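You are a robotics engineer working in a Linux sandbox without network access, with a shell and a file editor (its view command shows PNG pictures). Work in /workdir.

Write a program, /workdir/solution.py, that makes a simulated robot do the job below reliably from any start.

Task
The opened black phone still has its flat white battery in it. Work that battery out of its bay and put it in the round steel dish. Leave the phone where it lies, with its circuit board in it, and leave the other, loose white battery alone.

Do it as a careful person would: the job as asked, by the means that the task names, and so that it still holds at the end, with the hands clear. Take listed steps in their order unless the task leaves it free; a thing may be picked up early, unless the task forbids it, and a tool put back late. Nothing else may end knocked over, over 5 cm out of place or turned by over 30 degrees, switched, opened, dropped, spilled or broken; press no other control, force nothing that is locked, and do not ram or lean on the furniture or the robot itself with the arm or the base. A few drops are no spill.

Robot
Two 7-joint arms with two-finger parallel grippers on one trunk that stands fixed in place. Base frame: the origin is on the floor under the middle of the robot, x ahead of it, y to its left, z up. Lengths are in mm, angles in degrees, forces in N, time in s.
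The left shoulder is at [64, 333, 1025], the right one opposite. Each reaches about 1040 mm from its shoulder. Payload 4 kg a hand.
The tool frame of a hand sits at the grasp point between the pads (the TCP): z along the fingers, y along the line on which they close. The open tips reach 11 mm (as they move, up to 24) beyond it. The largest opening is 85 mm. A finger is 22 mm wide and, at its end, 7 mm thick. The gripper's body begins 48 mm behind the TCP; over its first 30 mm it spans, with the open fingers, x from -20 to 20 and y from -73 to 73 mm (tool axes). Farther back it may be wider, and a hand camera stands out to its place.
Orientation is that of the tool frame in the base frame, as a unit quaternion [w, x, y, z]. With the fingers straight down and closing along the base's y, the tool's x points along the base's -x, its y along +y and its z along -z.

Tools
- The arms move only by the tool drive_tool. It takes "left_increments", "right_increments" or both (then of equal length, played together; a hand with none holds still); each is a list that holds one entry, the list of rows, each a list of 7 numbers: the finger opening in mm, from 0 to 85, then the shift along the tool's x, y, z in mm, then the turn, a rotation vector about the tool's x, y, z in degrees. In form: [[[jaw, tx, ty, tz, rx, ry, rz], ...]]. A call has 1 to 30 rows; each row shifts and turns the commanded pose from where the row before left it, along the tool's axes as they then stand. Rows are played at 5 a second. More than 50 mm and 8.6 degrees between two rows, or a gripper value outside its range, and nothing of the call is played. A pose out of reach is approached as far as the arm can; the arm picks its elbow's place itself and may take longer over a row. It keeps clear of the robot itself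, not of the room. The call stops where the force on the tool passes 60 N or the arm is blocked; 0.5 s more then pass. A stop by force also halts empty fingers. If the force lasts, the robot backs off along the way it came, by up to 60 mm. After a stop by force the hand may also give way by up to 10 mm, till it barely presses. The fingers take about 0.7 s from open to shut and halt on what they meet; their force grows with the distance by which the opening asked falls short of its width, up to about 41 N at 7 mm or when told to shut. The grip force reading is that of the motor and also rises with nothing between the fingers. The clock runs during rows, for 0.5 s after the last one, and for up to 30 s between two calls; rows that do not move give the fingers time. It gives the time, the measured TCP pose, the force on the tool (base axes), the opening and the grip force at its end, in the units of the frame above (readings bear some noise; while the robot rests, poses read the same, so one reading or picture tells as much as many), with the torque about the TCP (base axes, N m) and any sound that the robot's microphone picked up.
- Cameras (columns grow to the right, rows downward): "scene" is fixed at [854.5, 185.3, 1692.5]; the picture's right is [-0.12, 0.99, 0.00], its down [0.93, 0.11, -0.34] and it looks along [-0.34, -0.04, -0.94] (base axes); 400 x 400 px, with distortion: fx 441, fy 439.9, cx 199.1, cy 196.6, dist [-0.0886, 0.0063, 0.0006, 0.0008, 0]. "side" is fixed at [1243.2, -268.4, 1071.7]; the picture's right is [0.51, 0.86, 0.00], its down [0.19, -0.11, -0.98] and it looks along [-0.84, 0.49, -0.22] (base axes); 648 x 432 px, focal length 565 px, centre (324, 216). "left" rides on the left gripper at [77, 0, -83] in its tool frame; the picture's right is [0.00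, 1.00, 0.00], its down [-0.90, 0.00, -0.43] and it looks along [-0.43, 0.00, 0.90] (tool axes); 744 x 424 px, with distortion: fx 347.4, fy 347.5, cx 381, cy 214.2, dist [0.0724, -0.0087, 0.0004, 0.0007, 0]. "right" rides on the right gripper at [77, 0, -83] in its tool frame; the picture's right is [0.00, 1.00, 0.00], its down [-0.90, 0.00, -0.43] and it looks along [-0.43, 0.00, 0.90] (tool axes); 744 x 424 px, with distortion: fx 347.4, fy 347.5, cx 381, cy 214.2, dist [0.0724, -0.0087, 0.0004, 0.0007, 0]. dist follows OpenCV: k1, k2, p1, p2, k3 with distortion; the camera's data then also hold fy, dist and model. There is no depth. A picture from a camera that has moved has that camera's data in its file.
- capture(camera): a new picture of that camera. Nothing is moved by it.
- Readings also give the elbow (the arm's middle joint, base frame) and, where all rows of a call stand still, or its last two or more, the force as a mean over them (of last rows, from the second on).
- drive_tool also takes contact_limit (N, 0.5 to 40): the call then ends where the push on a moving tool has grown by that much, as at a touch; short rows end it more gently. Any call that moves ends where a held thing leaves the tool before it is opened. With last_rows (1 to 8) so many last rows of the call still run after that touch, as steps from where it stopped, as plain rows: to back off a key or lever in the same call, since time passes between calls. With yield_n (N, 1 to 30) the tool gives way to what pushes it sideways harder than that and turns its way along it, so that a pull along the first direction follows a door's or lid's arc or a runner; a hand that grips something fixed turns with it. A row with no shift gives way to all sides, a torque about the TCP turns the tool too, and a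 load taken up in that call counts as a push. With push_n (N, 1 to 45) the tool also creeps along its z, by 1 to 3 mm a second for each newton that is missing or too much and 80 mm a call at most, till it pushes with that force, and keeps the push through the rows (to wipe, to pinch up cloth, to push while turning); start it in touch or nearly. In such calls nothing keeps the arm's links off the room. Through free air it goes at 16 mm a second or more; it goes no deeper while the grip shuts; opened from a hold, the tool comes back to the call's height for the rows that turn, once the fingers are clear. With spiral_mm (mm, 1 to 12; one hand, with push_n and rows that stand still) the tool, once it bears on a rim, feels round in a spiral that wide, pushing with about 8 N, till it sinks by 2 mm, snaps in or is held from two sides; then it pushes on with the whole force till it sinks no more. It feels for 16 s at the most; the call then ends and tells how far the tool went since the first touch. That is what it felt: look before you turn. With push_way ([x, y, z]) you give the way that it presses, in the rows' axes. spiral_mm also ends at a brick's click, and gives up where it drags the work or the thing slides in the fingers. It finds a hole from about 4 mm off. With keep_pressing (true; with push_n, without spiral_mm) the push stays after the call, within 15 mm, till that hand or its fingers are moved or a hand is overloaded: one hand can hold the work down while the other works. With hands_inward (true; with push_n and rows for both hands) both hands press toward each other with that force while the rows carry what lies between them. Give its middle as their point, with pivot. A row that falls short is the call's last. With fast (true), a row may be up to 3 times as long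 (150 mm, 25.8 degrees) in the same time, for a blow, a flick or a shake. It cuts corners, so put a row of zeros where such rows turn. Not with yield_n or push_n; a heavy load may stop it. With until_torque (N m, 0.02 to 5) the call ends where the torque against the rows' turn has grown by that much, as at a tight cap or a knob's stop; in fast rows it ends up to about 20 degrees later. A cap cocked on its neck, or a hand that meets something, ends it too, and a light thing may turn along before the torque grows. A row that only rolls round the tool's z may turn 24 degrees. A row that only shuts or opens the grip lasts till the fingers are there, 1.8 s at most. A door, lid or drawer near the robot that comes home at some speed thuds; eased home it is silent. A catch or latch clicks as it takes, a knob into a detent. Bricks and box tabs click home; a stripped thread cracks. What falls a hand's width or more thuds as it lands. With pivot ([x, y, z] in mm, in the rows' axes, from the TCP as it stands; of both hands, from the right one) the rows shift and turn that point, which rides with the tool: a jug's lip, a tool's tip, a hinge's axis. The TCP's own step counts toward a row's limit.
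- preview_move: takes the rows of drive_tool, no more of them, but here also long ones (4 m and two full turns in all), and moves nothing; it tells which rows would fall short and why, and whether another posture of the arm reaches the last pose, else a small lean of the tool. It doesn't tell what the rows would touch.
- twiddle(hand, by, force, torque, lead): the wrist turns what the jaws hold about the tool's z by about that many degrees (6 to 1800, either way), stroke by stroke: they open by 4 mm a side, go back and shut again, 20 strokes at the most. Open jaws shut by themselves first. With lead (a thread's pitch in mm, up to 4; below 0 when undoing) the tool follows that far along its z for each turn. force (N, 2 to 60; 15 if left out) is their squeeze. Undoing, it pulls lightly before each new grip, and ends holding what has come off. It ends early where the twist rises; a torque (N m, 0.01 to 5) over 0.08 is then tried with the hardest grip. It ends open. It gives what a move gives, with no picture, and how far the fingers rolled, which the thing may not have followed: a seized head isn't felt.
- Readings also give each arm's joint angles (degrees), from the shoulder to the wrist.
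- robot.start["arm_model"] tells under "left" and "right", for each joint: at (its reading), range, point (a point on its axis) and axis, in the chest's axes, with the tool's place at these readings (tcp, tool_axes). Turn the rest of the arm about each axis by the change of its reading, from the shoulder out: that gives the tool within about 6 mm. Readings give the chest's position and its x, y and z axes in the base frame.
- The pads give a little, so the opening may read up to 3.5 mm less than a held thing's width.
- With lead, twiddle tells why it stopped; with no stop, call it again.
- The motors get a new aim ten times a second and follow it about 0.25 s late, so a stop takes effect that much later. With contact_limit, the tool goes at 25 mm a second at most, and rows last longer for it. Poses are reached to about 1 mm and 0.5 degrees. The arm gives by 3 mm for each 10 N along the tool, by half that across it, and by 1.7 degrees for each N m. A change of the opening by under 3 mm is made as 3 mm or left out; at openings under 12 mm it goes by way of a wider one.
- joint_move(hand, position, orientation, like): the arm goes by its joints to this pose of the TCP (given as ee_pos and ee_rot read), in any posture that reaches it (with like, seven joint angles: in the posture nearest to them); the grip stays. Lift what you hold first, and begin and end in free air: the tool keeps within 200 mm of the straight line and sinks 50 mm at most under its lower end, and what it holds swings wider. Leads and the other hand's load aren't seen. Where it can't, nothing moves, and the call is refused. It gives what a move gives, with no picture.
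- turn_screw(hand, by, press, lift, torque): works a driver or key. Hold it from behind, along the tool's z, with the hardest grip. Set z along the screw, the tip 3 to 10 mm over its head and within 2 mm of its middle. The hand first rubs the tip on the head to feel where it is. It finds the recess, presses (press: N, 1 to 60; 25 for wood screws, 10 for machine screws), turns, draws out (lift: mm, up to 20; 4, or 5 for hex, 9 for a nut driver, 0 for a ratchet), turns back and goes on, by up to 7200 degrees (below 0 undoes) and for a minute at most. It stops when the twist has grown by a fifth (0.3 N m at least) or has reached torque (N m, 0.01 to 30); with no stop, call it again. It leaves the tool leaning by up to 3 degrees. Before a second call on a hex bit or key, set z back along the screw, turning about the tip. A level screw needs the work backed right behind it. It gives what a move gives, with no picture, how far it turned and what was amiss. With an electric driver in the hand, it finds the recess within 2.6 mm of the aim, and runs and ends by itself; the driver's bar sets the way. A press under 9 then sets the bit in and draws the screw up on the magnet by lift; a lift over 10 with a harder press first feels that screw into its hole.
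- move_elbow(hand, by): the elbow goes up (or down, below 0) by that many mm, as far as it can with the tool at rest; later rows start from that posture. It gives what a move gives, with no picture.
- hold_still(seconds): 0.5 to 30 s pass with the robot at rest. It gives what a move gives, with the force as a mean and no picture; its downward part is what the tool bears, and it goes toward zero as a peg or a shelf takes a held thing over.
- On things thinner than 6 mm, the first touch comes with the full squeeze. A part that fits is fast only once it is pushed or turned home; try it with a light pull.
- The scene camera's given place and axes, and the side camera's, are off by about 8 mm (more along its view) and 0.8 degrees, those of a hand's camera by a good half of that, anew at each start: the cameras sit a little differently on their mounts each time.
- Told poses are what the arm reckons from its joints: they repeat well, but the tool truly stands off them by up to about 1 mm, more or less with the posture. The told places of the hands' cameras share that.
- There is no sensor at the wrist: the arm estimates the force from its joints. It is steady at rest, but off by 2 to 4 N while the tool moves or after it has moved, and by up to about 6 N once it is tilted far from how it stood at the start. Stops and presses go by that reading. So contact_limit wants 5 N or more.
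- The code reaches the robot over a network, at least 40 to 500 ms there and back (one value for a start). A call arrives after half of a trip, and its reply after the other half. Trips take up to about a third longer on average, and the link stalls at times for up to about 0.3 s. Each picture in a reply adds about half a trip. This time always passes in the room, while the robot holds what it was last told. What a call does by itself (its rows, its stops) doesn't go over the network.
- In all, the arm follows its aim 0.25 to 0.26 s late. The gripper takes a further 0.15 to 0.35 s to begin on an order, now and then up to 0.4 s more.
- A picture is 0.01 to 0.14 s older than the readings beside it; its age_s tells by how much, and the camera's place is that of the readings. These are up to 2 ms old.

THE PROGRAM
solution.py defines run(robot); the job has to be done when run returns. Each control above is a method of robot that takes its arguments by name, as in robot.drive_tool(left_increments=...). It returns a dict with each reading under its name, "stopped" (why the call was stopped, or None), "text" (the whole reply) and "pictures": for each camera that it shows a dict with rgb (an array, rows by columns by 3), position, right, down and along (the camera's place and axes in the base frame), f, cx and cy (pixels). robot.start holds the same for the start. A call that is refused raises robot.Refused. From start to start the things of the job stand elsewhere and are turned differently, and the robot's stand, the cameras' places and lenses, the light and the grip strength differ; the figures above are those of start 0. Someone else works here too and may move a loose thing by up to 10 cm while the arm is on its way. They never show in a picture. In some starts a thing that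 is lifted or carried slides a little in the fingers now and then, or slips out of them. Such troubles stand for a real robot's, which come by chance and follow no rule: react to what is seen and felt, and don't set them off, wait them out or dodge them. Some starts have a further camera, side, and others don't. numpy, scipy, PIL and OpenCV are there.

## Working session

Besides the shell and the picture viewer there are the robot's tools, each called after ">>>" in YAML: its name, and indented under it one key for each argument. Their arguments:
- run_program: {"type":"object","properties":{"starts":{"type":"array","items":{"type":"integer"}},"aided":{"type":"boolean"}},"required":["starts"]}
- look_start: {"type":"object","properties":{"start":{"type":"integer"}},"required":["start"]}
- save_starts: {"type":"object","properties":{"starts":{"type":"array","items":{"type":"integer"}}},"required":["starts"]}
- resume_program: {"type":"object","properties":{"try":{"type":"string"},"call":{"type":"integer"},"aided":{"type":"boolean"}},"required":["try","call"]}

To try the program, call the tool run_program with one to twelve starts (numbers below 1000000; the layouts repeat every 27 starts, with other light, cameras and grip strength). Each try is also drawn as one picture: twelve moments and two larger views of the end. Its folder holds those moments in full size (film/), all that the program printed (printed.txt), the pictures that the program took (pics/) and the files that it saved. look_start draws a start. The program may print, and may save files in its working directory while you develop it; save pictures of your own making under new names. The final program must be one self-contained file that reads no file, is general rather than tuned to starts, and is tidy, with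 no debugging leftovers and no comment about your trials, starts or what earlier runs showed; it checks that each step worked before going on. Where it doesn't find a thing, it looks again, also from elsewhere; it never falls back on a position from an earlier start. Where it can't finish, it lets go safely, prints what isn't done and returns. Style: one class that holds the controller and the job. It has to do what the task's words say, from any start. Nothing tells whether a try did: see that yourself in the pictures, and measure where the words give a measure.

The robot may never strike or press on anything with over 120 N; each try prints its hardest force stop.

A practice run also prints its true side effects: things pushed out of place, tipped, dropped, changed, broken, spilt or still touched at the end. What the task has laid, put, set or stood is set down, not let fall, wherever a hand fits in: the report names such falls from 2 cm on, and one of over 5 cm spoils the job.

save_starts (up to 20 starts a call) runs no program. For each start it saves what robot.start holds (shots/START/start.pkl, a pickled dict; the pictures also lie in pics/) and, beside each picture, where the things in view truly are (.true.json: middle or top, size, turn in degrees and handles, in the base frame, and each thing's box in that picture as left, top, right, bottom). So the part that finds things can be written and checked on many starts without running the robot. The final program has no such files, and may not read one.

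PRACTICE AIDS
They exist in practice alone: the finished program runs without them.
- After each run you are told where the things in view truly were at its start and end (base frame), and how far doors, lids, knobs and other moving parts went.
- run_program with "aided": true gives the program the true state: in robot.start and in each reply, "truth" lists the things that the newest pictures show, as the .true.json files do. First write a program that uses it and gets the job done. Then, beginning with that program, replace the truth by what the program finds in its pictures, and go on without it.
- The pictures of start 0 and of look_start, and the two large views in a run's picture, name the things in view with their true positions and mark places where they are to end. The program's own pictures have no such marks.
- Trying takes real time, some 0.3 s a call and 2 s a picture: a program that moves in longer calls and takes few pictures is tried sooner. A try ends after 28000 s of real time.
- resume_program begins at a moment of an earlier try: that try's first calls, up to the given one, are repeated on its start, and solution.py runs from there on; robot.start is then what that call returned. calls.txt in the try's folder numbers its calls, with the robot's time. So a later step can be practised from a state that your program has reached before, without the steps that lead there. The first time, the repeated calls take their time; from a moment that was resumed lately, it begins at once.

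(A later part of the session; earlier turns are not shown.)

```bash
cd /workdir && sed -n 330,900p dev/job.py
```

```text
                        best = sum(support)
                        battery = SimpleNamespace(centre=pose[:3], yaw=pose[3], slope=self.turn("ZYX", pose[3:]),
                                                  housed=housed, leaning=np.hypot(*pose[4:]) > 15)
                if best > 1.9:
                    return battery
        return battery

    def look_at(self, spot, distance, hand=None):
        if hand is None or np.linalg.norm(spot - self.shoulder(hand)) > 950:
            hand = min(HANDS, key=lambda h: np.linalg.norm(spot - self.shoulder(h)) - 60 * (h == self.hand))
        self.use(hand, spot)
        self.go(*self.view_pose(hand, spot, distance), jaw=85)
        return self.look()

    def look(self):
        """A picture of the hand's camera, with the camera's place corrected by where it sees the fingers."""
        hand = self.hand
        picture = self.robot.capture(camera=hand)["pictures"][hand]
        if self.taken_from is None:
            mount, support = self.fit_mount(picture, self.reading[hand + "_finger_gap"])
            if support > 0.75:
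                self.mount[hand] = mount
        return self.mounted(picture, self.mount[hand], *self.pose(hand))

    # ------------------------------------------------------------------ planning

    def carrier(self):
        return min(HANDS, key=lambda hand: np.linalg.norm(self.dish - self.shoulder(hand)))

    def shoulder(self, hand):
        x, y, _ = self.robot.start["arm_model"][hand]["point"][0]
        return np.array([x, y, 0]) + self.robot.start["chest position"]

    def bearing(self, hand, spot):
        x, y, _ = spot - self.shoulder(hand)
        return np.degrees(np.arctan2(y, x))

    def course(self, battery):
        x, y, _ = self.dish - battery.centre
        return np.degrees(np.arctan2(y, x))

    def heading(self, hand, spot, yaw):
        """Of the two headings along a line, the one that points away from the shoulder."""
        bearing = self.bearing(hand, spot)
        return bearing + self.fold(yaw - bearing)

    def reaches(self, hand, place, rotation, slack=0):
        return np.linalg.norm(place - rotation.apply(WRIST_LENGTH * UP) - self.shoulder(hand)) < ARM_SPAN + slack

    def least_lean(self, hand, start, grips):
        """The least lean with which the hand gets over all of these (place, heading); infinite if none does."""
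        for lean in range(start, 66):
            rotations = [self.tool(heading, lean) for _, heading in grips]
            if all(self.reaches(hand, spot + 14 * UP - rotation.apply(self.grip_point(JAW_CLEAR)), rotation)
                   for (spot, _), rotation in zip(grips, rotations)):
                return lean
        return np.inf

    def plan_crossing(self, hand, battery):
        """The heading along which to cross the rim, the point before it where that starts, and the lean.

        The battery crosses end first: should it fall there, it can still be gripped by its sides.
        """
        bearing = self.bearing(hand, self.dish)
        aside = np.clip((self.course(battery) - bearing + 180) % 360 - 180, -110, 110)
        run_up = min(np.linalg.norm((self.dish - battery.centre)[:2]) + 25 * self.beside_dish(battery), 150)
        options = []
        for detour in np.linspace(0, aside, 12):
            heading = bearing + aside - detour
            gate = self.dish - run_up * self.ahead(heading)
            lean = self.least_lean(hand, 20, [(gate, heading), (self.dish, heading)])
            options.append((lean + 0.3 * abs(detour), (heading, gate, lean)))
        return min(options, key=lambda option: option[0])[1]

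    def beside_dish(self, battery):
        return DISH_RADIUS < np.linalg.norm((battery.centre - self.dish)[:2]) < 150 and battery.centre[2] < self.dish[2]

    def choose_grip(self, battery, least, jaw):
        """The lean, and how far behind the battery's middle to grip, for the fingers to pass the dish."""
        if not self.beside_dish(battery):
            return least, 0
        grips = [(lean, setback) for setback in range(0, 37, 6) for lean in range(least, max(least + 1, 48), 4)]
        return max(grips, key=lambda grip: min(self.room(*self.grip_pose(battery, *grip, jaw, -4), jaw), 4))

    def room(self, place, rotation, jaw):
        """How far the fingers stay outside the dish's flaring wall in this pose."""
        x, side, back = np.mgrid[-1:2, -1:2:2, 0:64:3].reshape(3, -1)
        y = side * (jaw / 2 + np.interp(back, *FINGER_PROFILE))
        points = place + rotation.apply(np.c_[x * FINGER_HALF_WIDTH, y, self.tip_reach(jaw) - back]) - self.dish
        wall = np.interp(points[:, 2], [-36, -8, 3], [DISH_RADIUS - 14, DISH_RADIUS, DISH_RADIUS], right=0)
        return (np.linalg.norm(points[:, :2], axis=1) - wall).min()

    def grip_pose(self, battery, lean, setback, jaw, height, back=0):
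        """The pose with the fingers' lowest corners that high over the battery, then drawn back along them."""
        heading = self.heading(self.hand, battery.centre, battery.yaw)
        rotation = self.tool(heading, lean)
        place = battery.centre - setback * self.ahead(heading) - rotation.apply(self.grip_point(jaw))
        place[2] = battery.centre[2] + height - rotation.apply([-FINGER_HALF_WIDTH, 0, self.tip_reach(jaw)])[2]
        return place - rotation.apply(back * UP), rotation

    def view_pose(self, hand, spot, distance):
        for lean in range(25, 70, 3):
            rotation = self.tool(self.bearing(hand, spot), lean)
            place = spot - rotation.apply(CAMERA_PLACE + distance * CAMERA_AXES[2])
            if self.reaches(hand, place, rotation, slack=-12):
                break
        return place, rotation

    def elbow_up(self, hand, place, rotation):
        """Joint angles for this pose with the elbow up and the wrist unwound."""
        model = self.robot.start["arm_model"][hand]
        goal = place - self.robot.start["chest position"]

        def miss(angles):
            turned, shift = Rotation.identity(), np.zeros(3)
            for point, axis, change in zip(model["point"], model["axis"], angles - model["at"]):
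                point = turned.apply(point) + shift
                joint = Rotation.from_rotvec(turned.apply(axis) * change, degrees=True)
                turned, shift = joint * turned, joint.apply(shift - point) + point
            axes = turned * Rotation.from_matrix(np.transpose(model["tool_axes"]))
            return np.r_[turned.apply(model["tcp"]) + shift - goal, 300 * (axes.inv() * rotation).as_rotvec(),
                         0.05 * angles[2]]

        guess = [self.bearing(hand, place) * model["axis"][0][2], 50, 0, 60, 0, 45, 0]
        return least_squares(miss, guess, bounds=np.transpose(model["range"]), max_nfev=60).x

    @classmethod
    def tool(cls, heading, lean):
        """Fingers down and leaning forward along the heading, with the camera ahead of them."""
        return cls.turn("ZY", [heading, -lean]) * cls.turn("x", 180)

    @classmethod
    def grip_point(cls, jaw):
        """The point of the tool that leaning fingers grip with."""
        return np.array([3 - FINGER_HALF_WIDTH, 0, cls.tip_reach(jaw)])

    @staticmethod
    def tip_reach(jaw):
        return float(np.interp(jaw, [0, 20, 40, 55, 64, 70, 85], [24.1, 24.0, 22.4, 20.1, 18.3, 16.6, 11.0]))

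    @staticmethod
    def turn(axes, angles):
        return Rotation.from_euler(axes, angles, degrees=True)

    @staticmethod
    def ahead(heading):
        return np.array([np.cos(np.radians(heading)), np.sin(np.radians(heading)), 0])

    @staticmethod
    def fold(angle):
        return (angle + 90) % 180 - 90

    @staticmethod
    def on_table(point):
        return np.r_[point[:2], BENCH[2] + LABEL_HEIGHT]

    # ------------------------------------------------------------------ arm control

    def pose(self, hand):
        w, x, y, z = self.reading[hand + "_ee_rot"]
        return np.array(self.reading[hand + "_ee_pos"]), Rotation.from_quat([x, y, z, w])

    def fingertips(self):
        place, rotation = self.pose(self.hand)
        return place + rotation.apply(self.grip_point(self.reading[self.hand + "_finger_gap"]))

    def holds(self):
        gap, force = self.reading[self.hand + "_finger_gap"], self.reading[self.hand + "_grip_force"]
        return abs(gap - BATTERY_WIDTH) < 1.5 and (force > 0.8 or gap > self.jaw[self.hand] + 0.6)

    def use(self, hand, spot):
        """Makes this the working hand, over the given spot, with the other one out of its way."""
        if hand == self.hand:
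            return
        self.rest(HANDS[hand == "left"])
        place, rotation = self.view_pose(hand, spot, 280)
        x, y, z, w = rotation.as_quat().tolist()
        self.reading = self.robot.joint_move(hand=hand, position=place.tolist(), orientation=[w, x, y, z],
                                             like=self.elbow_up(hand, place, rotation).tolist())
        self.hand = hand
        self.aim[hand] = self.pose(hand) if self.reading["stopped"] else (place, rotation)

    def rest(self, hand):
        if hand is not None and np.linalg.norm(self.aim[hand][0] - REST[hand]) > 20:
            self.go(np.array(REST[hand]), self.aim[hand][1], hand=hand)

    def grip(self, jaw):
        self.reading = self.robot.drive_tool(**{self.hand + "_increments": [[[jaw, 0, 0, 0, 0, 0, 0]] * 2]})
        self.jaw[self.hand] = jaw

    def feel_down(self, distance, leeway):
        """Goes straight down till something is touched or the distance is used up; returns how far it went.

        A touch more than leeway short of the distance is tried a second time, as the force is only estimated.
        """
        start, rotation = self.aim[self.hand]
        for _ in range(2):
            self.move(start - distance * UP, rotation, step=3, contact_limit=TOUCH)
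            lowered = start[2] - self.pose(self.hand)[0][2]
            if lowered > distance - leeway:
                break
        return lowered

    def go(self, place, rotation, **options):
        if not self.move(place, rotation, **options):
            raise RuntimeError(f"the arm was stopped: {self.reading['stopped']}")

    def move(self, place, rotation, jaw=None, step=40, hand=None, **limits):
        """Moves the tool along a straight line. Tells whether it got there without a stop."""
        hand = hand or self.hand
        self.jaw[hand] = self.jaw[hand] if jaw is None else jaw
        start, before = self.aim[hand]
        swing = (before.inv() * rotation).as_rotvec(degrees=True)
        count = int(np.ceil(max(np.linalg.norm(place - start) / step, np.linalg.norm(swing) / 8, 1)))
        rows = []
        for index in range(count):
            axes = before * Rotation.from_rotvec(swing * index / count, degrees=True)
            rows.append(np.r_[self.jaw[hand], axes.inv().apply(place - start) / count, swing / count].tolist())
        rows.append([self.jaw[hand], 0, 0, 0, 0, 0, 0])
        for first in range(0, len(rows), 30):
            self.reading = self.robot.drive_tool(**{hand + "_increments": [rows[first:first + 30]]}, **limits)
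            if self.reading["stopped"]:
                self.aim[hand] = self.pose(hand)
                return False
        fell_short = "out of reach" in self.reading["text"]
        self.aim[hand] = self.pose(hand) if fell_short else (place, rotation)
        return True

    # ------------------------------------------------------------------ picture analysis

    @classmethod
    def phone_guesses(cls, view, middle, radius, cell):
        return [centre for centre, _ in cls.scan(view, middle, radius, cell, cls.rate_phone)][:2]

    @classmethod
    def dish_guesses(cls, view, middle, radius, cell):
        """Middles of grey discs of the dish's size on a coloured ground, best first."""
        rgb, seen, points = cls.plan_view(view, middle, radius + DISH_RADIUS + 20, cell)
        ticks = np.arange(-int(95 / cell), int(95 / cell) + 1) * cell
        beyond = np.hypot(*np.meshgrid(ticks, ticks)) - DISH_RADIUS

        def grey_and_seen(mask):
            grey, share = (cv2.filter2D(layer, -1, (mask / mask.sum()).astype(np.float32),
                                        borderType=cv2.BORDER_CONSTANT) for layer in (cls.greyish(rgb) * seen, seen))
            return grey / (share + 1e-3), share

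        (disc, disc_seen), (ring, ring_seen) = grey_and_seen(beyond < -4), grey_and_seen((beyond > 3) & (beyond < 18))
        score = (2 * disc - 1 - ring) * ring_seen * (disc_seen > 0.4)
        score *= np.linalg.norm(points - middle, axis=-1) < radius
        return [points[peak] for peak in cls.peaks(score, 2, 80 / cell)]

    @classmethod
    def scan(cls, view, middle, radius, cell, rate, slope=LEVEL):
        """Slides and turns a pattern of boxes over a plane; gives the best rated (place, yaw)."""
        rgb, seen, points = cls.plan_view(view, middle, radius + 70, cell, slope)
        white = cls.whiteness(rgb)
        layers = np.dstack([white, white ** 2, cls.yellowness(rgb), cls.greyish(rgb)])
        size = len(rgb)
        best, yaws = np.zeros((size, size), np.float32), np.zeros((size, size))
        for yaw in range(0, 180, 3):
            warp = cv2.getRotationMatrix2D((size // 2, size // 2), yaw, 1)
            turned, shown = (cv2.warpAffine(image, warp, (size, size)) for image in (layers, seen))

            def boxes(length, width, along=0, across=0, image=turned):
                """The layers' means over the box in the middle, or over a pair of boxes on both sides of it."""
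                mean = cv2.blur(image, (int(length / cell) // 2 * 2 + 1, int(width / cell) // 2 * 2 + 1))
                mean = np.moveaxis(np.atleast_3d(mean), 2, 0)
                shift = np.round(np.array([across, along]) / cell).astype(int)
                return [np.roll(mean, side * shift, (1, 2)) for side in (-1, 1)] if shift.any() else mean

            score = rate(boxes) * (boxes(86, 64, image=shown)[0] > 0.97)
            score = cv2.warpAffine(score, warp, (size, size), flags=cv2.INTER_LINEAR | cv2.WARP_INVERSE_MAP)
            yaws[score > best] = yaw
            best = np.maximum(best, score)
        best *= np.linalg.norm(points - middle, axis=-1) < radius
        return [(points[peak], yaws[peak]) for peak in cls.peaks(best, 4, 50 / cell)]

    @staticmethod
    def rate_label(boxes):
        """An even white field between two yellow stripes."""
        white, square, yellow, grey = boxes(72, 56)
        score = np.minimum(*[(white - end[0]) / 2 + 2 * (end[2] - yellow) for end in boxes(2, 62, along=41)])
        score += sum(np.clip(white - side[0], -20, 0.6 * white) for side in boxes(76, 4, across=35)) / 4
        score -= 2 * np.sqrt(np.maximum(square - white ** 2, 0))
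        return score * grey ** 2 / (white + 40)

    @staticmethod
    def rate_phone(boxes):
        """A white field between two dark boards, with a coloured ground along both sides."""
        white, _, _, grey = boxes(72, 56)
        boards = np.minimum(*[np.maximum(white - end[0], 0) * end[3] for end in boxes(18, 56, along=54)])
        return grey * boards / (white + 40) * np.minimum(*[1 - side[3] for side in boxes(110, 12, across=48)])

    @classmethod
    def is_housed(cls, view, pose):
        """Whether the phone's dark boards lie beyond both ends of the battery."""
        def colour(start, end):
            patch = np.mgrid[start:end:8j, -24:24:16j, 0:1].reshape(3, -1).T
            pixels = cls.project(view, pose[:3] + cls.turn("z", pose[3]).apply(patch))
            pixels = pixels[cls.in_picture(view, pixels, 1)]
            return np.median(cls.sample(view["rgb"], pixels[None])[0], axis=0) if len(pixels) > 40 else None

        white = cls.whiteness(colour(-30, 30))
        return all(end is not None and end.max() < 0.75 * white and cls.greyness(end) > 0.4
                   for end in (colour(48, 62), colour(-62, -48)))

    @classmethod
    def fit_label(cls, view, guess):
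        """The label's pose (x, y, z, yaw, pitch, roll), and how well stripes, sides and stripe ends match."""
        length, width = LABEL_HALF_LENGTH, LABEL_HALF_WIDTH
        in_stripes = np.outer([-1, 1], np.linspace(40.3, 41.7, 5)).ravel()
        marks = []
        for side in (-1, 1):
            marks += [(side * length, v, 0, 0, side, 0, 0) for v in np.linspace(-28, 28, 16)]
            marks += [(u, side * width, 0, -side, 0, 0, 1) for u in np.linspace(-36, 36, 12)]
            marks += [(u, side * width, 0, -side, 0, 0, 2) for u in in_stripes]
        points, tangents, kinds = np.split(np.array(marks), [3, 6], axis=1)
        inside = cls.project(view, guess[:3] + cls.turn("ZYX", guess[3:]).apply(0.7 * points))
        contrast = 0.25 * np.median(cls.whiteness(cls.sample(view["rgb"], inside[None]))) + 1

        def outline(pose):
            rotation = cls.turn("ZYX", pose[3:])
            return cls.edge_pixels(view, pose[:3] + rotation.apply(points), rotation.apply(tangents))

        def strength(inner, outer):
            whiter, yellower = (shade(inner) - shade(outer) for shade in (cls.whiteness, cls.yellowness))
            return np.choose(kinds.astype(int), [-yellower, 0.6 * whiter, 1.5 * yellower]) / contrast

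        scale = view["f"] / np.linalg.norm(guess[:3] - view["position"])
        pose, support = cls.fit_edges(view, outline, strength, guess, [9, 9, 4, 9, 1.5, 1.5],
                                      (4 * scale, 2.5 * scale, 2.5, 2.5))
        return pose, [support[kinds[:, 0] == kind].mean() for kind in range(3)]

    @classmethod
    def fit_rim(cls, view, centre):
        """The middle of the dish's rim, and the share of the rim that the picture bears out."""
        radial = cls.turn("z", np.arange(0, 360, 4)[:, None]).apply([1, 0, 0])
        scale = view["f"] / np.linalg.norm(centre - view["position"])
        centre, support = cls.fit_edges(
            view, lambda middle: cls.edge_pixels(view, middle + DISH_RADIUS * radial, np.cross(UP, radial)),
            lambda inner, outer: (cls.greyness(inner) - cls.greyness(outer)) / 0.12,
            centre, [20, 20, 1], (8 * scale, 4 * scale, 3))
        return centre, support.mean()

    @classmethod
    def fit_mount(cls, picture, gap):
        """How the camera sits off its nominal place (shift, turn), judged by the fingers' edges."""
        points, tangents = [], []
        for side in (-1, 1):
            for start, end, count in FINGER_EDGES:
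                edge = (np.linspace(start, end, count) + [0, gap / 2, -cls.tip_reach(gap)]) * [1, side, -1]
                points += list(edge)
                tangents += [edge[1] - edge[0]] * count
        points, tangents = np.array(points), np.array(tangents)

        def outline(mount):
            return cls.edge_pixels(cls.mounted(picture, mount), points, tangents)

        def strength(inner, outer):
            return np.linalg.norm(np.sqrt(outer) - np.sqrt(inner), axis=-1) / 0.6

        shifts = np.mgrid[-10:11, -10:11, -20:21:2].reshape(3, -1).T @ CAMERA_AXES
        pixels = cls.project(cls.mounted(picture, np.zeros(6)), points - shifts[:, None])
        normals = outline(np.zeros(6))[1]
        image = cv2.GaussianBlur(picture["rgb"].astype(np.float32), (0, 0), 1.3)
        score = np.sqrt(strength(cls.sample(image, pixels - normals), cls.sample(image, pixels + normals))).mean(1)
        mount, support = cls.fit_edges(picture, outline, strength, np.r_[shifts[score.argmax()], 0, 0, 0],
                                       [9, 9, 9, 0.4, 0.4, 0.4], (4, 2.5, 2))
        return mount, support.mean()

    @classmethod
    def fit_edges(cls, view, outline, strength, guess, slack, spans):
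        """Draws an outline to the strongest edges within each span (pixels) in turn.

        Returns the outline's values and, for each of its points, how well it lies on an edge (0 to 1).
        """
        image = cv2.GaussianBlur(view["rgb"].astype(np.float32), (0, 0), 0.8)
        fit = np.array(guess, float)
        for span in spans:
            pixels, normals = outline(fit)
            offsets = np.arange(-span, span + 0.01, 0.25)
            power = strength(*(cls.sample(image, pixels[:, None] + (offsets[:, None] + step) * normals[:, None])
                               for step in (-0.8, 0.8)))
            top = power.argmax(1)
            found = pixels + offsets[top, None] * normals
            weight = np.clip(power.max(1), 0, 1) * (top > 0) * (top < len(offsets) - 1)
            weight *= cls.in_picture(view, pixels, span + 1)

            def misses(values):
                return ((outline(values)[0] - found) * normals).sum(1)

            fit = least_squares(lambda values: np.r_[weight * misses(values), (values - guess) / slack], fit,
                                loss="cauchy", f_scale=0.7).x
        return fit, weight * (abs(misses(fit)) < 1.5)

    @classmethod
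    def edge_pixels(cls, view, points, tangents):
        """Where edge points fall in the picture, and the edges' normals there."""
        pixels = cls.project(view, points)
        step = cls.project(view, points + tangents) - pixels
        return pixels, step[:, ::-1] * [-1, 1] / (np.linalg.norm(step, axis=1)[:, None] + 1e-9)

    @classmethod
    def plan_view(cls, view, middle, radius, cell, slope=LEVEL):
        """The picture redrawn on a plane through middle: colours, what is in view, and the points."""
        ticks = np.arange(-round(radius / cell), round(radius / cell) + 1) * cell
        x, y = np.meshgrid(ticks, ticks)
        points = middle + np.stack([x, y, 0 * x], -1) @ slope.as_matrix().T
        pixels = cls.project(view, points)
        blur = max(0.5, 0.4 * cell * view["f"] / np.linalg.norm(middle - view["position"]))
        rgb = cls.sample(cv2.GaussianBlur(view["rgb"].astype(np.float32), (0, 0), blur), pixels)
        return rgb, cls.in_picture(view, pixels, 0).astype(np.float32), points

    @staticmethod
    def mounted(picture, mount, place=np.zeros(3), rotation=LEVEL):
        right, down, along = (rotation * Rotation.from_rotvec(mount[3:], degrees=True)).apply(CAMERA_AXES)
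        position = place + rotation.apply(CAMERA_PLACE + mount[:3])
        return dict(picture, position=position, right=right, down=down, along=along)

    @staticmethod
    def project(view, points):
        """The pixels of points; those far outside the lens's field get a pixel off the picture."""
        rays = (points - view["position"]) @ np.transpose([view["right"], view["down"], view["along"]])
        x, y = (rays[..., axis] / np.maximum(rays[..., 2], 1e-3) for axis in (0, 1))
        k1, k2, p1, p2, k3 = view.get("dist", [0] * 5)
        square = np.minimum(x * x + y * y, 1.7)
        gain = 1 + square * (k1 + square * (k2 + square * k3))
        u = x * gain + 2 * p1 * x * y + p2 * (square + 2 * x * x)
        v = y * gain + 2 * p2 * x * y + p1 * (square + 2 * y * y)
        pixels = np.stack([view["f"] * u + view["cx"], view.get("fy", view["f"]) * v + view["cy"]], -1)
        return np.where(square[..., None] < 1.7, pixels, -9.0)

    @staticmethod
    def in_picture(view, pixels, margin):
        return ((pixels >= margin) & (pixels <= np.array(view["rgb"].shape[1::-1]) - 1 - margin)).all(-1)

    @staticmethod
    def sample(image, pixels):
        pixels = pixels.astype(np.float32)
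        return cv2.remap(image, pixels[..., 0], pixels[..., 1], cv2.INTER_LINEAR)

    @staticmethod
    def peaks(score, count, spacing):
        score = score.astype(np.float32)
        for _ in range(count):
            row, column = np.unravel_index(score.argmax(), score.shape)
            if score[row, column] < 0.1:
                return
            yield row, column
            cv2.circle(score, (int(column), int(row)), int(spacing), 0, -1)

    @staticmethod
    def whiteness(rgb):
        return np.minimum(np.minimum(rgb[..., 0], rgb[..., 1]), rgb[..., 2])

    @staticmethod
    def yellowness(rgb):
        return np.maximum(np.minimum(rgb[..., 0], rgb[..., 1]) - rgb[..., 2], 0)

    @classmethod
    def greyness(cls, rgb):
        return cls.whiteness(rgb) / (np.maximum(np.maximum(rgb[..., 0], rgb[..., 1]), rgb[..., 2]) + 4)

    @classmethod
    def greyish(cls, rgb):
        return np.clip((cls.greyness(rgb) - 0.4) / 0.25, 0, 1)


def run(robot):
    BatteryJob(robot).run()
```

```bash
cd /workdir && cat dev/wrap.py && cat dev/inj.py && cat dev/sl.sh dev/inj.sh && ls runs | tail -20
```

```text
import sys as _sys, traceback as _tb
np.set_printoptions(suppress=True,precision=1,linewidth=250)
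def log(*a):
    with open('log.txt','a') as f: print(*a,file=f)
class Spy:
    def __init__(s,r): s.r=r;s.start=r.start;s.Refused=r.Refused;s.n=0
    def __getattr__(s,name):
        def call(**kw):
            s.n+=1;who='>'.join([f.name for f in _tb.extract_stack()[:-1] if f.name not in('run','work','move','<module>','call','go','w','<genexpr>')][-3:])
            try: L=getattr(s.r,name)(**kw)
            except s.Refused as e: log(s.n,who,'REFUSED',e);raise
            if name=='capture':
                log(s.n,who,'cap',kw['camera'],[(t['name'][-7:],t['centre'],t['yaw'],t['tilt']) for t in L.get('truth',[]) if t['name'] in('phone battery','opened phone','steel parts dish')] or '');return L
            h=kw.get('hand') or [k[:-11] for k in kw if k.endswith('_increments')][0]
            extra=[l[:140] for l in L['text'].split('\n') if not l.startswith(('left_','right_','chest','time','stopped')) and 'joints allow' not in l]
            log(s.n,who,h[0],'t',L['time'],L[h+'_ee_pos'],'F',L[h+'_contact_force'],'gap',L[h+'_finger_gap'],L[h+'_grip_force'],'q',np.round(L[h+'_joint angles']).astype(int).tolist()+['elbow',round(L[h+'_elbow'][1])],(L['stopped'] or '')[:70],extra or '')
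            return L
        return call
def _spy(name):
    f=getattr(BatteryJob,name)
    def w(*a,**k):
        r=f(*a[1:],**k);log('     ',name,r[0],np.round(r[1],2).tolist()) if isinstance(r,tuple) else log('     ',name,r);return r
    setattr(BatteryJob,name,w)
for _n in('fit_rim',): _spy(_n)
def _spy2(name):
    f=getattr(BatteryJob,name)
    def w(*a,**k):
        r=f(*a,**k);log('     ',name,(r.centre,r.slope.as_euler('ZYX',degrees=True),r.housed) if isinstance(r,SimpleNamespace) else r);return r
    setattr(BatteryJob,name,w)
_spy2('see_battery');_spy2('choose_grip');_spy2('plan_crossing')
_print=print
def print(*a):
    _print(*a)
    if 'file' not in a: log('PRINT',*a)
def log(*a):
    with open('log.txt','a') as f: _print(*a,file=f)
def run(robot):
    BatteryJob(Spy(robot)).run()

_bear=BatteryJob.bear
def bear(s,place,rotation,step=30):
    p0,R0=s.aim[s.hand]
    if DROPS and _tb.extract_stack()[-2].name=='deliver' and np.linalg.norm((place-p0)[:2])>40 and np.linalg.norm((place-s.dish)[:2])<60:
        r=DROPS.pop(0);sw=(R0.inv()*rotation).as_rotvec()
        for f in np.linspace(0,1,200):
            p,R=p0+f*(place-p0),R0*Rotation.from_rotvec(f*sw)
            if np.linalg.norm((p+R.apply(_sys._getframe(1).f_locals['in_hand'])-s.dish)[:2])<r: break
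        s.move(p,R);s.grip(75);s.grip(55);log('INJECT',r)
        return _bear(s,p,R)
    return _bear(s,place,rotation,step)
BatteryJob.bear=bear
ROUNDS=12
#!/bin/bash
# show log lines compactly
sed -e 's/ q \[[^]]*\]//' -e "s/, ('ts dish.*//" -e 's/_run_code>//' -e 's/stopped in row/STOP/' "$1" | cut -c1-170
#!/bin/bash
for d in "$@"; do echo == $d; grep -E "INJECT|choose_grip|PRINT|find_battery_again>look_at>look|see_battery None" $d/log.txt | sed -e "s/.*look cap \w* //" -e "s/, ('d phone.*//" -e "s/'battery', //" -e "s/'ts dish', //" -e 's/\.0\b//g' | grep -v "slipped out" | cut -c1-120 | uniq -c | sed 's/^ *1 //'; echo "max elbow y:" $(grep " l t " $d/log.txt | grep -o "'elbow', [-0-9]*" | cut -d' ' -f2 | sort -n | tail -1); done
018_start20
018_start25
019_start25
020_start25
021_start0
021_start20
021_start25
021_start47
021_start52
021_start79
022_start0
022_start25
022_start47
023_start0
024_start19
024_start6
024_start79
025_start0
025_start19
025_start79
```

```bash
cd /workdir && (cat dev/job.py dev/wrap.py dev/inj.py; echo "DROPS=[120,106,96,86,76,64]") > solution.py
```

```text
(no output)
```

>>> run_program:
  starts: [0,19,6]
  aided: true

```text
start 0: the program ran to its end; ended at 358 s after 205 calls; force stops 0; side effects: phone battery was let fall 4 cm into its place; picture: runs/026_start0/film.png
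truly, at the start (base frame, mm): phone battery middle [755.0, 34.0, 767.0], turned -92.0 degrees; steel parts dish middle [697.0, 360.0, 781.0], turned -168.0 degrees; sprung arm of the tweezers middle [738.0, -97.0, 767.0], turned to 4.2 degrees (shut 4.0, open 0.0); steel tweezers middle [740.0, -95.0, 763.0], turned 52.0 degrees
truly, at the end (base frame, mm): phone battery middle [696.0, 210.0, 764.0], turned -90.0 degrees; steel parts dish middle [695.0, 335.0, 781.0], turned -165.0 degrees; swollen battery middle [675.0, -599.0, 764.0], turned -82.0 degrees; camera gasket middle [762.0, 187.0, 763.0], turned -57.0 degrees
truly, parts that move: sprung arm of the tweezers turns from 4 (shut) to 0 (open) degrees: 4.2 at the start, 4.2 to 4.2 on the way, 4.2 at the end
Trying again: the battery slipped out.
Trying again: the battery slipped out.
Trying again: the battery slipped out.
Trying again: the battery slipped out.
Trying again: the battery slipped out.
Trying again: the battery slipped out.
Trying again: the battery slipped out.
Trying again: the arm was stopped: stopped in row 9 (left hand): the arm was blocked (upper arm on something outside); the commanded pose is now the measured one.
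Not done: the battery is not known to be in the dish (too many tries).

start 19: the program ran to its end; ended at 328 s after 181 calls; force stops 0; side effects: none; picture: runs/026_start19/film.png
truly, at the start (base frame, mm): phone battery middle [673.0, -110.0, 767.0], turned -92.0 degrees; steel parts dish middle [724.0, 139.0, 781.0], turned -5.0 degrees; camera gasket middle [682.0, 49.0, 763.0], turned -58.0 degrees; main board middle [675.0, -42.0, 766.0], turned -92.0 degrees; speaker cover middle [753.0, 6.0, 763.0], turned -104.0 degrees; opened phone middle [673.0, -97.0, 765.0], turned -92.0 degrees; sprung arm of the tweezers middle [656.0, -241.0, 767.0], turned to 4.2 degrees (shut 4.0, open 0.0); steel tweezers middle [657.0, -239.0, 763.0], turned 52.0 degrees; sim tray middle [813.0, 5.0, 765.0], turned -85.0 degrees
truly, at the end (base frame, mm): phone battery middle [686.0, 18.0, 764.0], turned -13.0 degrees; steel parts dish middle [724.0, 149.0, 781.0], turned -11.0 degrees; steel tweezers middle [658.0, -239.0, 763.0], turned 52.0 degrees; sprung arm of the tweezers middle [656.0, -241.0, 767.0], turned to 4.2 degrees (shut 4.0, open 0.0); swollen battery middle [625.0, -599.0, 764.0], turned -82.0 degrees; pry tool middle [726.0, -234.0, 763.0], turned -126.0 degrees; back cover middle [761.0, -339.0, 761.0], turned -180.0 degrees; inner frame middle [765.0, -336.0, 766.0], turned 179.0 degrees
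truly, parts that move: sprung arm of the tweezers turns from 4 (shut) to 0 (open) degrees: 4.2 at the start, 4.2 to 4.2 on the way, 4.2 at the end; screwdriver swivel cap turns from 0 (shut) to 360 (open) degrees: -0 at the start, -0 to -0 on the way, -0 at the end
Trying again: the battery slipped out.
Trying again: the battery slipped out.
Trying again: the battery slipped out.
Trying again: the battery slipped out.
Trying again: the fingers did not get hold of the battery.
Trying again: the fingers did not get hold of the battery.
Trying again: the fingers did not get hold of the battery.
Trying again: the fingers did not get hold of the battery.
Trying again: the fingers did not get hold of the battery.
Trying again: the fingers did not get hold of the battery.
Not done: the battery is not known to be in the dish (too many tries).

start 6: the program ran to its end; ended at 338 s after 196 calls; force stops 0; side effects: none; picture: runs/026_start6/film.png
truly, at the start (base frame, mm): phone battery middle [654.0, -16.0, 767.0], turned -92.0 degrees; steel parts dish middle [827.0, 264.0, 781.0], turned 45.0 degrees; camera gasket middle [663.0, 143.0, 763.0], turned -58.0 degrees; sprung arm of the tweezers middle [637.0, -147.0, 767.0], turned to 4.2 degrees (shut 4.0, open 0.0); steel tweezers middle [639.0, -145.0, 763.0], turned 52.0 degrees; opened phone middle [654.0, -3.0, 765.0], turned -92.0 degrees; main board middle [656.0, 52.0, 766.0], turned -92.0 degrees; speaker cover middle [734.0, 100.0, 763.0], turned -104.0 degrees; pry tool middle [707.0, -140.0, 763.0], turned -126.0 degrees; repair mat middle [706.0, -25.0, 762.0], turned -90.0 degrees; sim tray middle [794.0, 99.0, 765.0], turned -85.0 degrees
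truly, at the end (base frame, mm): phone battery middle [754.0, 193.0, 787.0], turned 53.0 degrees; steel parts dish middle [827.0, 264.0, 781.0], turned 45.0 degrees; camera gasket middle [663.0, 143.0, 763.0], turned -58.0 degrees; steel tweezers middle [639.0, -145.0, 763.0], turned 52.0 degrees; sprung arm of the tweezers middle [637.0, -148.0, 767.0], turned to 4.2 degrees (shut 4.0, open 0.0); back cover middle [742.0, -245.0, 761.0], turned -180.0 degrees; main board middle [657.0, 47.0, 766.0], turned -92.0 degrees; inner frame middle [746.0, -242.0, 766.0], turned 179.0 degrees
truly, parts that move: sprung arm of the tweezers turns from 4 (shut) to 0 (open) degrees: 4.2 at the start, 4.2 to 4.2 on the way, 4.2 at the end
Trying again: the battery slipped out.
Trying again: the battery slipped out.
Trying again: the battery slipped out.
Trying again: the battery slipped out.
Trying again: the battery slipped out.
Trying again: the battery slipped out.
Trying again: the battery slipped out.
Trying again: the battery slipped out.
Trying again: the battery slipped out.
Not done: the battery is not known to be in the dish (too many tries).
```

```bash
cd /workdir && dev/inj.sh runs/026* | head -150
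```

```text
== runs/026_start0
      choose_grip (20, 0)
[([752, 32, 769], -22, 0), ([697, 360, 781], -168, 0)
      choose_grip (20, 0)
INJECT 120
[([717, 238, 763], 101, 1), ([697, 360, 781], -168, 0)
      choose_grip (20, 0)
INJECT 106
[([704, 244, 763], -82, 1), ([697, 360, 781], -168, 0)
      choose_grip (20, 0)
INJECT 96
[([703, 247, 762], 90, 0), ([697, 360, 781], -168, 0)
      choose_grip (20, 0)
INJECT 86
[([699, 228, 764], 32, 1), ([697, 360, 781], -168, 0)
      choose_grip (20, 0)
INJECT 76
[([692, 246, 783], 88, 29), ([697, 360, 781], -168, 0)
      choose_grip (20, 0)
[([692, 245, 762], 88, 0), ([697, 360, 781], -168, 0)
      choose_grip (20, 0)
INJECT 64
[([697, 327, 792], -91, 21), ([697, 360, 781], -168, 0)
      choose_grip (20, 0)
[([697, 290, 795], -90, 25), ([697, 335, 781], -167, 0)
      choose_grip (20, 0)
PRINT Trying again: the arm was stopped: stopped in row 9 (left hand): the arm was blocked (upper arm on something outsi
[([697, 290, 795], -90, 25), ([697, 335, 781], -167, 0)
      choose_grip (20, 0)
[([697, 235, 787], -89, 35), ([695, 335, 781], -165, 0)
      choose_grip (20, 0)
[([696, 210, 764], -90, 2), ([695, 335, 781], -165, 0)
PRINT Not done: the battery is not known to be in the dish (too many tries).
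max elbow y: 486
== runs/026_start19
      choose_grip (18, 0)
[([674, -112, 769], 159, 0), ([724, 139, 781], -5, 0)
      choose_grip (20, 0)
INJECT 120
[([687, 32, 767], -110, 3), ([724, 139, 781], -5, 0)
      choose_grip (18, 0)
[([684, 31, 765], -26, 2), ([724, 149, 781], -11, 0)
      choose_grip (44, 36)
[([681, 25, 766], -22, 2), ([724, 149, 781], -11, 0)
      choose_grip (40, 24)
[([678, 18, 767], -21, 3), ([724, 149, 781], -11, 0)
      choose_grip (20, 0)
[([676, 3, 767], -19, 4), ([724, 149, 781], -11, 0)
      choose_grip (20, 0)
PRINT Trying again: the fingers did not get hold of the battery.
[([678, 7, 767], -18, 4), ([724, 149, 781], -11, 0)
      choose_grip (20, 0)
PRINT Trying again: the fingers did not get hold of the battery.
[([680, 9, 767], -18, 4), ([724, 149, 781], -11, 0)
      choose_grip (20, 0)
PRINT Trying again: the fingers did not get hold of the battery.
[([683, 12, 767], -17, 5), ([724, 149, 781], -11, 0)
      choose_grip (20, 0)
PRINT Trying again: the fingers did not get hold of the battery.
[([684, 14, 767], -16, 5), ([724, 149, 781], -11, 0)
      choose_grip (20, 0)
PRINT Trying again: the fingers did not get hold of the battery.
[([685, 16, 767], -14, 4), ([724, 149, 781], -11, 0)
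      choose_grip (20, 0)
PRINT Trying again: the fingers did not get hold of the battery.
[([686, 18, 764], -13, 0), ([724, 149, 781], -11, 0)
PRINT Not done: the battery is not known to be in the dish (too many tries).
max elbow y: 335
== runs/026_start6
      choose_grip (18, 0)
[([652, -18, 769], -22, 0), ([827, 264, 781], 45, 0)
      choose_grip (20, 0)
[([681, 40, 769], 2, 2), ([827, 264, 781], 45, 0)
      choose_grip (20, 0)
[([680, 42, 769], 2, 2), ([827, 264, 781], 45, 0)
      choose_grip (20, 0)
[([682, 41, 769], 3, 2), ([827, 264, 781], 45, 0)
      choose_grip (20, 0)
[([709, 95, 768], 29, 3), ([827, 264, 781], 45, 0)
      choose_grip (21, 0)
[([709, 96, 768], 28, 3), ([827, 264, 781], 45, 0)
      choose_grip (21, 0)
INJECT 120
[([757, 163, 765], 55, 4), ([827, 264, 781], 45, 0)
      choose_grip (21, 0)
INJECT 106
[([766, 173, 785], 55, 28), ([827, 264, 781], 45, 0)
      choose_grip (20, 0)
[([743, 139, 766], 55, 3), ([827, 264, 781], 45, 0)
      choose_grip (20, 0)
INJECT 96
[([757, 186, 787], 47, 32), ([827, 264, 781], 45, 0)
      choose_grip (20, 0)
[([731, 155, 765], 47, 3), ([827, 264, 781], 45, 0)
      choose_grip (20, 0)
INJECT 86
[([754, 193, 787], 53, 33), ([827, 264, 781], 45, 0)
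PRINT Not done: the battery is not known to be in the dish (too many tries).
max elbow y: 337
```

```bash
cd /workdir && grep -n "INJECT 64" runs/026_start0/log.txt; awk '/INJECT 64/{f=1} f' runs/026_start0/log.txt | sed -e "s/, ('ts dish.*//" -e 's/_run_code>//' -e 's/stopped in row/STOP/' | cut -c1-200 | sed -n 1,48p
```

```text
198:INJECT 64
INJECT 64
144 deliver>bear>bear l t 246.9 [693.9, 298.2, 831.2] F [0.9, -1.5, -0.7] gap 54.8 0.1 q [23, 59, 26, 56, -3, 69, -94, 'elbow', 195]  
PRINT Trying again: the battery slipped out.
145 let_go>release>grip l t 248.3 [693.9, 298.2, 831.2] F [0.9, -1.6, -0.5] gap 70.8 0.0 q [23, 59, 26, 56, -3, 69, -94, 'elbow', 195]  
146 let_go>release l t 249.3 [694.4, 297.1, 835.4] F [1.8, -0.5, -0.6] gap 70.8 0.0 q [23, 59, 26, 56, -3, 70, -94, 'elbow', 195]  
147 find_battery_again>look_at l t 252.5 [661.2, 299.4, 881.7] F [1.0, -0.6, -1.3] gap 84.8 0.0 q [-3, 35, -10, 98, 15, 23, -13, 'elbow', 350]  
148 find_battery_again>look_at>look cap left [('battery', [697.0, 327.0, 792.0], -91.0, 21)
      fit_rim [697.3 360.2 802.5] 0.8100000023841858
      see_battery (array([696.8, 326. , 796.3]), array([88.9, 21.6, -0.2]), False)
149 _run_module_as_main>lies_in_dish l t 255.9 [664.1, 326.3, 909.0] F [0.2, -0.6, -0.6] gap 84.8 0.0 q [-8, 33, -12, 95, 15, 28, -13, 'elbow', 366]  
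150 lies_in_dish>look cap left [('battery', [697.0, 327.0, 792.0], -91.0, 21)
      see_battery (array([697. , 326.4, 796.3]), array([88.9, 21.7, -0.2]), False)
      fit_rim [697.5 360.7 802.6] 0.8399999737739563
      choose_grip (20, 0)
151 lay_flat>take l t 260.5 [696.7, 319.5, 868.6] F [-0.3, -1.7, -0.3] gap 70.8 0.0 q [20, 57, 24, 53, 0, 74, -95, 'elbow', 218]  
152 lay_flat>take l t 261.7 [697.3, 319.5, 838.8] F [1.2, 0.4, -0.5] gap 70.8 0.1 q [20, 59, 24, 55, 0, 71, -95, 'elbow', 214]  
153 lay_flat>take>look cap left [('battery', [697.0, 327.0, 792.0], -91.0, 21)
      see_battery (array([696.7, 326.2, 795.2]), array([89.1, 21.3, -0. ]), False)
154 lay_flat>take l t 264.2 [697.5, 328.6, 817.8] F [0.7, 0.2, 0.4] gap 70.8 0.1 q [19, 60, 24, 57, -1, 68, -95, 'elbow', 217]  
155 lay_flat>take>feel_down l t 265.8 [697.1, 328.1, 806.4] F [-0.4, -0.5, 0.6] gap 70.8 0.0 q [19, 61, 24, 57, -1, 66, -95, 'elbow', 215]  
156 lay_flat>take l t 266.8 [697.1, 328.1, 808.9] F [0.2, -1.4, 0.2] gap 70.8 0.1 q [19, 61, 24, 57, -1, 67, -95, 'elbow', 215]  
157 lay_flat>take>grip l t 268.1 [697.0, 328.1, 808.7] F [0.3, -1.4, -0.2] gap 62.8 3.3 q [19, 61, 24, 57, -1, 67, -95, 'elbow', 215]  
158 lay_flat>bear>bear l t 270.1 [696.9, 287.7, 813.9] F [1.1, 1.3, -0.2] gap 62.8 3.9 q [22, 61, 24, 54, -1, 70, -98, 'elbow', 195]  
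159 lay_flat>feel_down l t 271.4 [697.0, 288.9, 812.0] F [0.3, 0.9, -1.8] gap 62.8 3.3 q [22, 62, 24, 54, -1, 70, -98, 'elbow', 196] STOP 4 (left hand): the force on the tool changed by as much 
160 lay_flat>feel_down l t 272.7 [697.3, 288.8, 811.5] F [-0.2, 0.7, 1.3] gap 62.8 3.1 q [22, 62, 24, 54, -1, 70, -99, 'elbow', 195] STOP 3 (left hand): the force on the tool changed by as much 
161 lay_flat>release>grip l t 274.1 [697.5, 288.1, 811.4] F [0.6, 0.9, 0.8] gap 70.8 0.2 q [22, 62, 24, 54, -1, 70, -99, 'elbow', 195]  
162 lay_flat>release l t 275.2 [697.0, 278.7, 835.1] F [1.0, 0.0, 0.3] gap 70.8 0.1 q [23, 60, 24, 52, -1, 73, -99, 'elbow', 193]  
163 find_battery_again>look_at l t 278.4 [663.5, 288.4, 881.3] F [0.0, -0.6, -0.1] gap 85.2 0.0 q [-4, 36, -12, 97, 17, 24, -15, 'elbow', 351]  
164 find_battery_again>look_at>look cap left [('battery', [697.0, 290.0, 795.0], -90.0, 25)
      fit_rim [697.4 335.4 802.3] 0.7799999713897705
      see_battery (array([697.1, 289.5, 799.3]), array([89.4, 26. , -0.2]), False)
165 _run_module_as_main>lies_in_dish l t 281.9 [664.2, 290.6, 911.1] F [0.4, 0.2, -0.2] gap 85.2 0.0 q [-5, 33, -13, 94, 16, 29, -13, 'elbow', 356]  
166 lies_in_dish>look cap left [('battery', [697.0, 290.0, 795.0], -90.0, 25)
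      see_battery (array([696.9, 289.3, 799.1]), array([89.5, 25.9, -0.2]), False)
      fit_rim [697.1 335.3 802.2] 0.7900000214576721
      choose_grip (20, 0)
167 lay_flat>take l t 286.2 [686.4, 283.9, 891.8] F [0.7, -0.6, -0.2] gap 71.2 0.1 q [-26, 51, -42, 74, 17, 52, 53, 'elbow', 479] STOP 9 (left hand): the arm was blocked (upper arm on someth ['the lef
PRINT Trying again: the arm was stopped: STOP 9 (left hand): the arm was blocked (upper arm on something outside); the commanded pose is now the measured one.
168 let_go>release>grip l t 287.2 [686.3, 284.0, 891.9] F [0.7, -0.9, 0.0] gap 71.2 0.0 q [-26, 51, -42, 74, 17, 52, 53, 'elbow', 479]  ['hardest press of base, trunk or arm so far: 51 N', 'stops so f
169 find_battery_again>look_at l t 289.6 [663.3, 291.2, 911.6] F [1.6, -0.8, -0.1] gap 85.2 0.1 q [-3, 33, -10, 95, 12, 28, -10, 'elbow', 349]  ['hardest press of base, trunk or arm so far: 51 N', 'st
170 find_battery_again>look_at>look cap left [('battery', [697.0, 290.0, 795.0], -90.0, 25)
      fit_rim [697.1 334.7 802.3] 0.800000011920929
      see_battery (array([696.8, 288.8, 799.3]), array([89.4, 26.2, -0.3]), False)
171 _run_module_as_main>lies_in_dish l t 293.2 [663.9, 290.5, 911.4] F [1.2, -0.3, -0.4] gap 85.2 0.1 q [-3, 33, -10, 95, 12, 28, -10, 'elbow', 348]  ['hardest press of base, trunk or arm so far: 51 N
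172 lies_in_dish>look cap left [('battery', [697.0, 290.0, 795.0], -90.0, 25)
      see_battery (array([697.1, 289. , 799.4]), array([89.3, 26.3, -0.5]), False)
      fit_rim [697.5 334.9 802.2] 0.7799999713897705
      choose_grip (20, 0)
```

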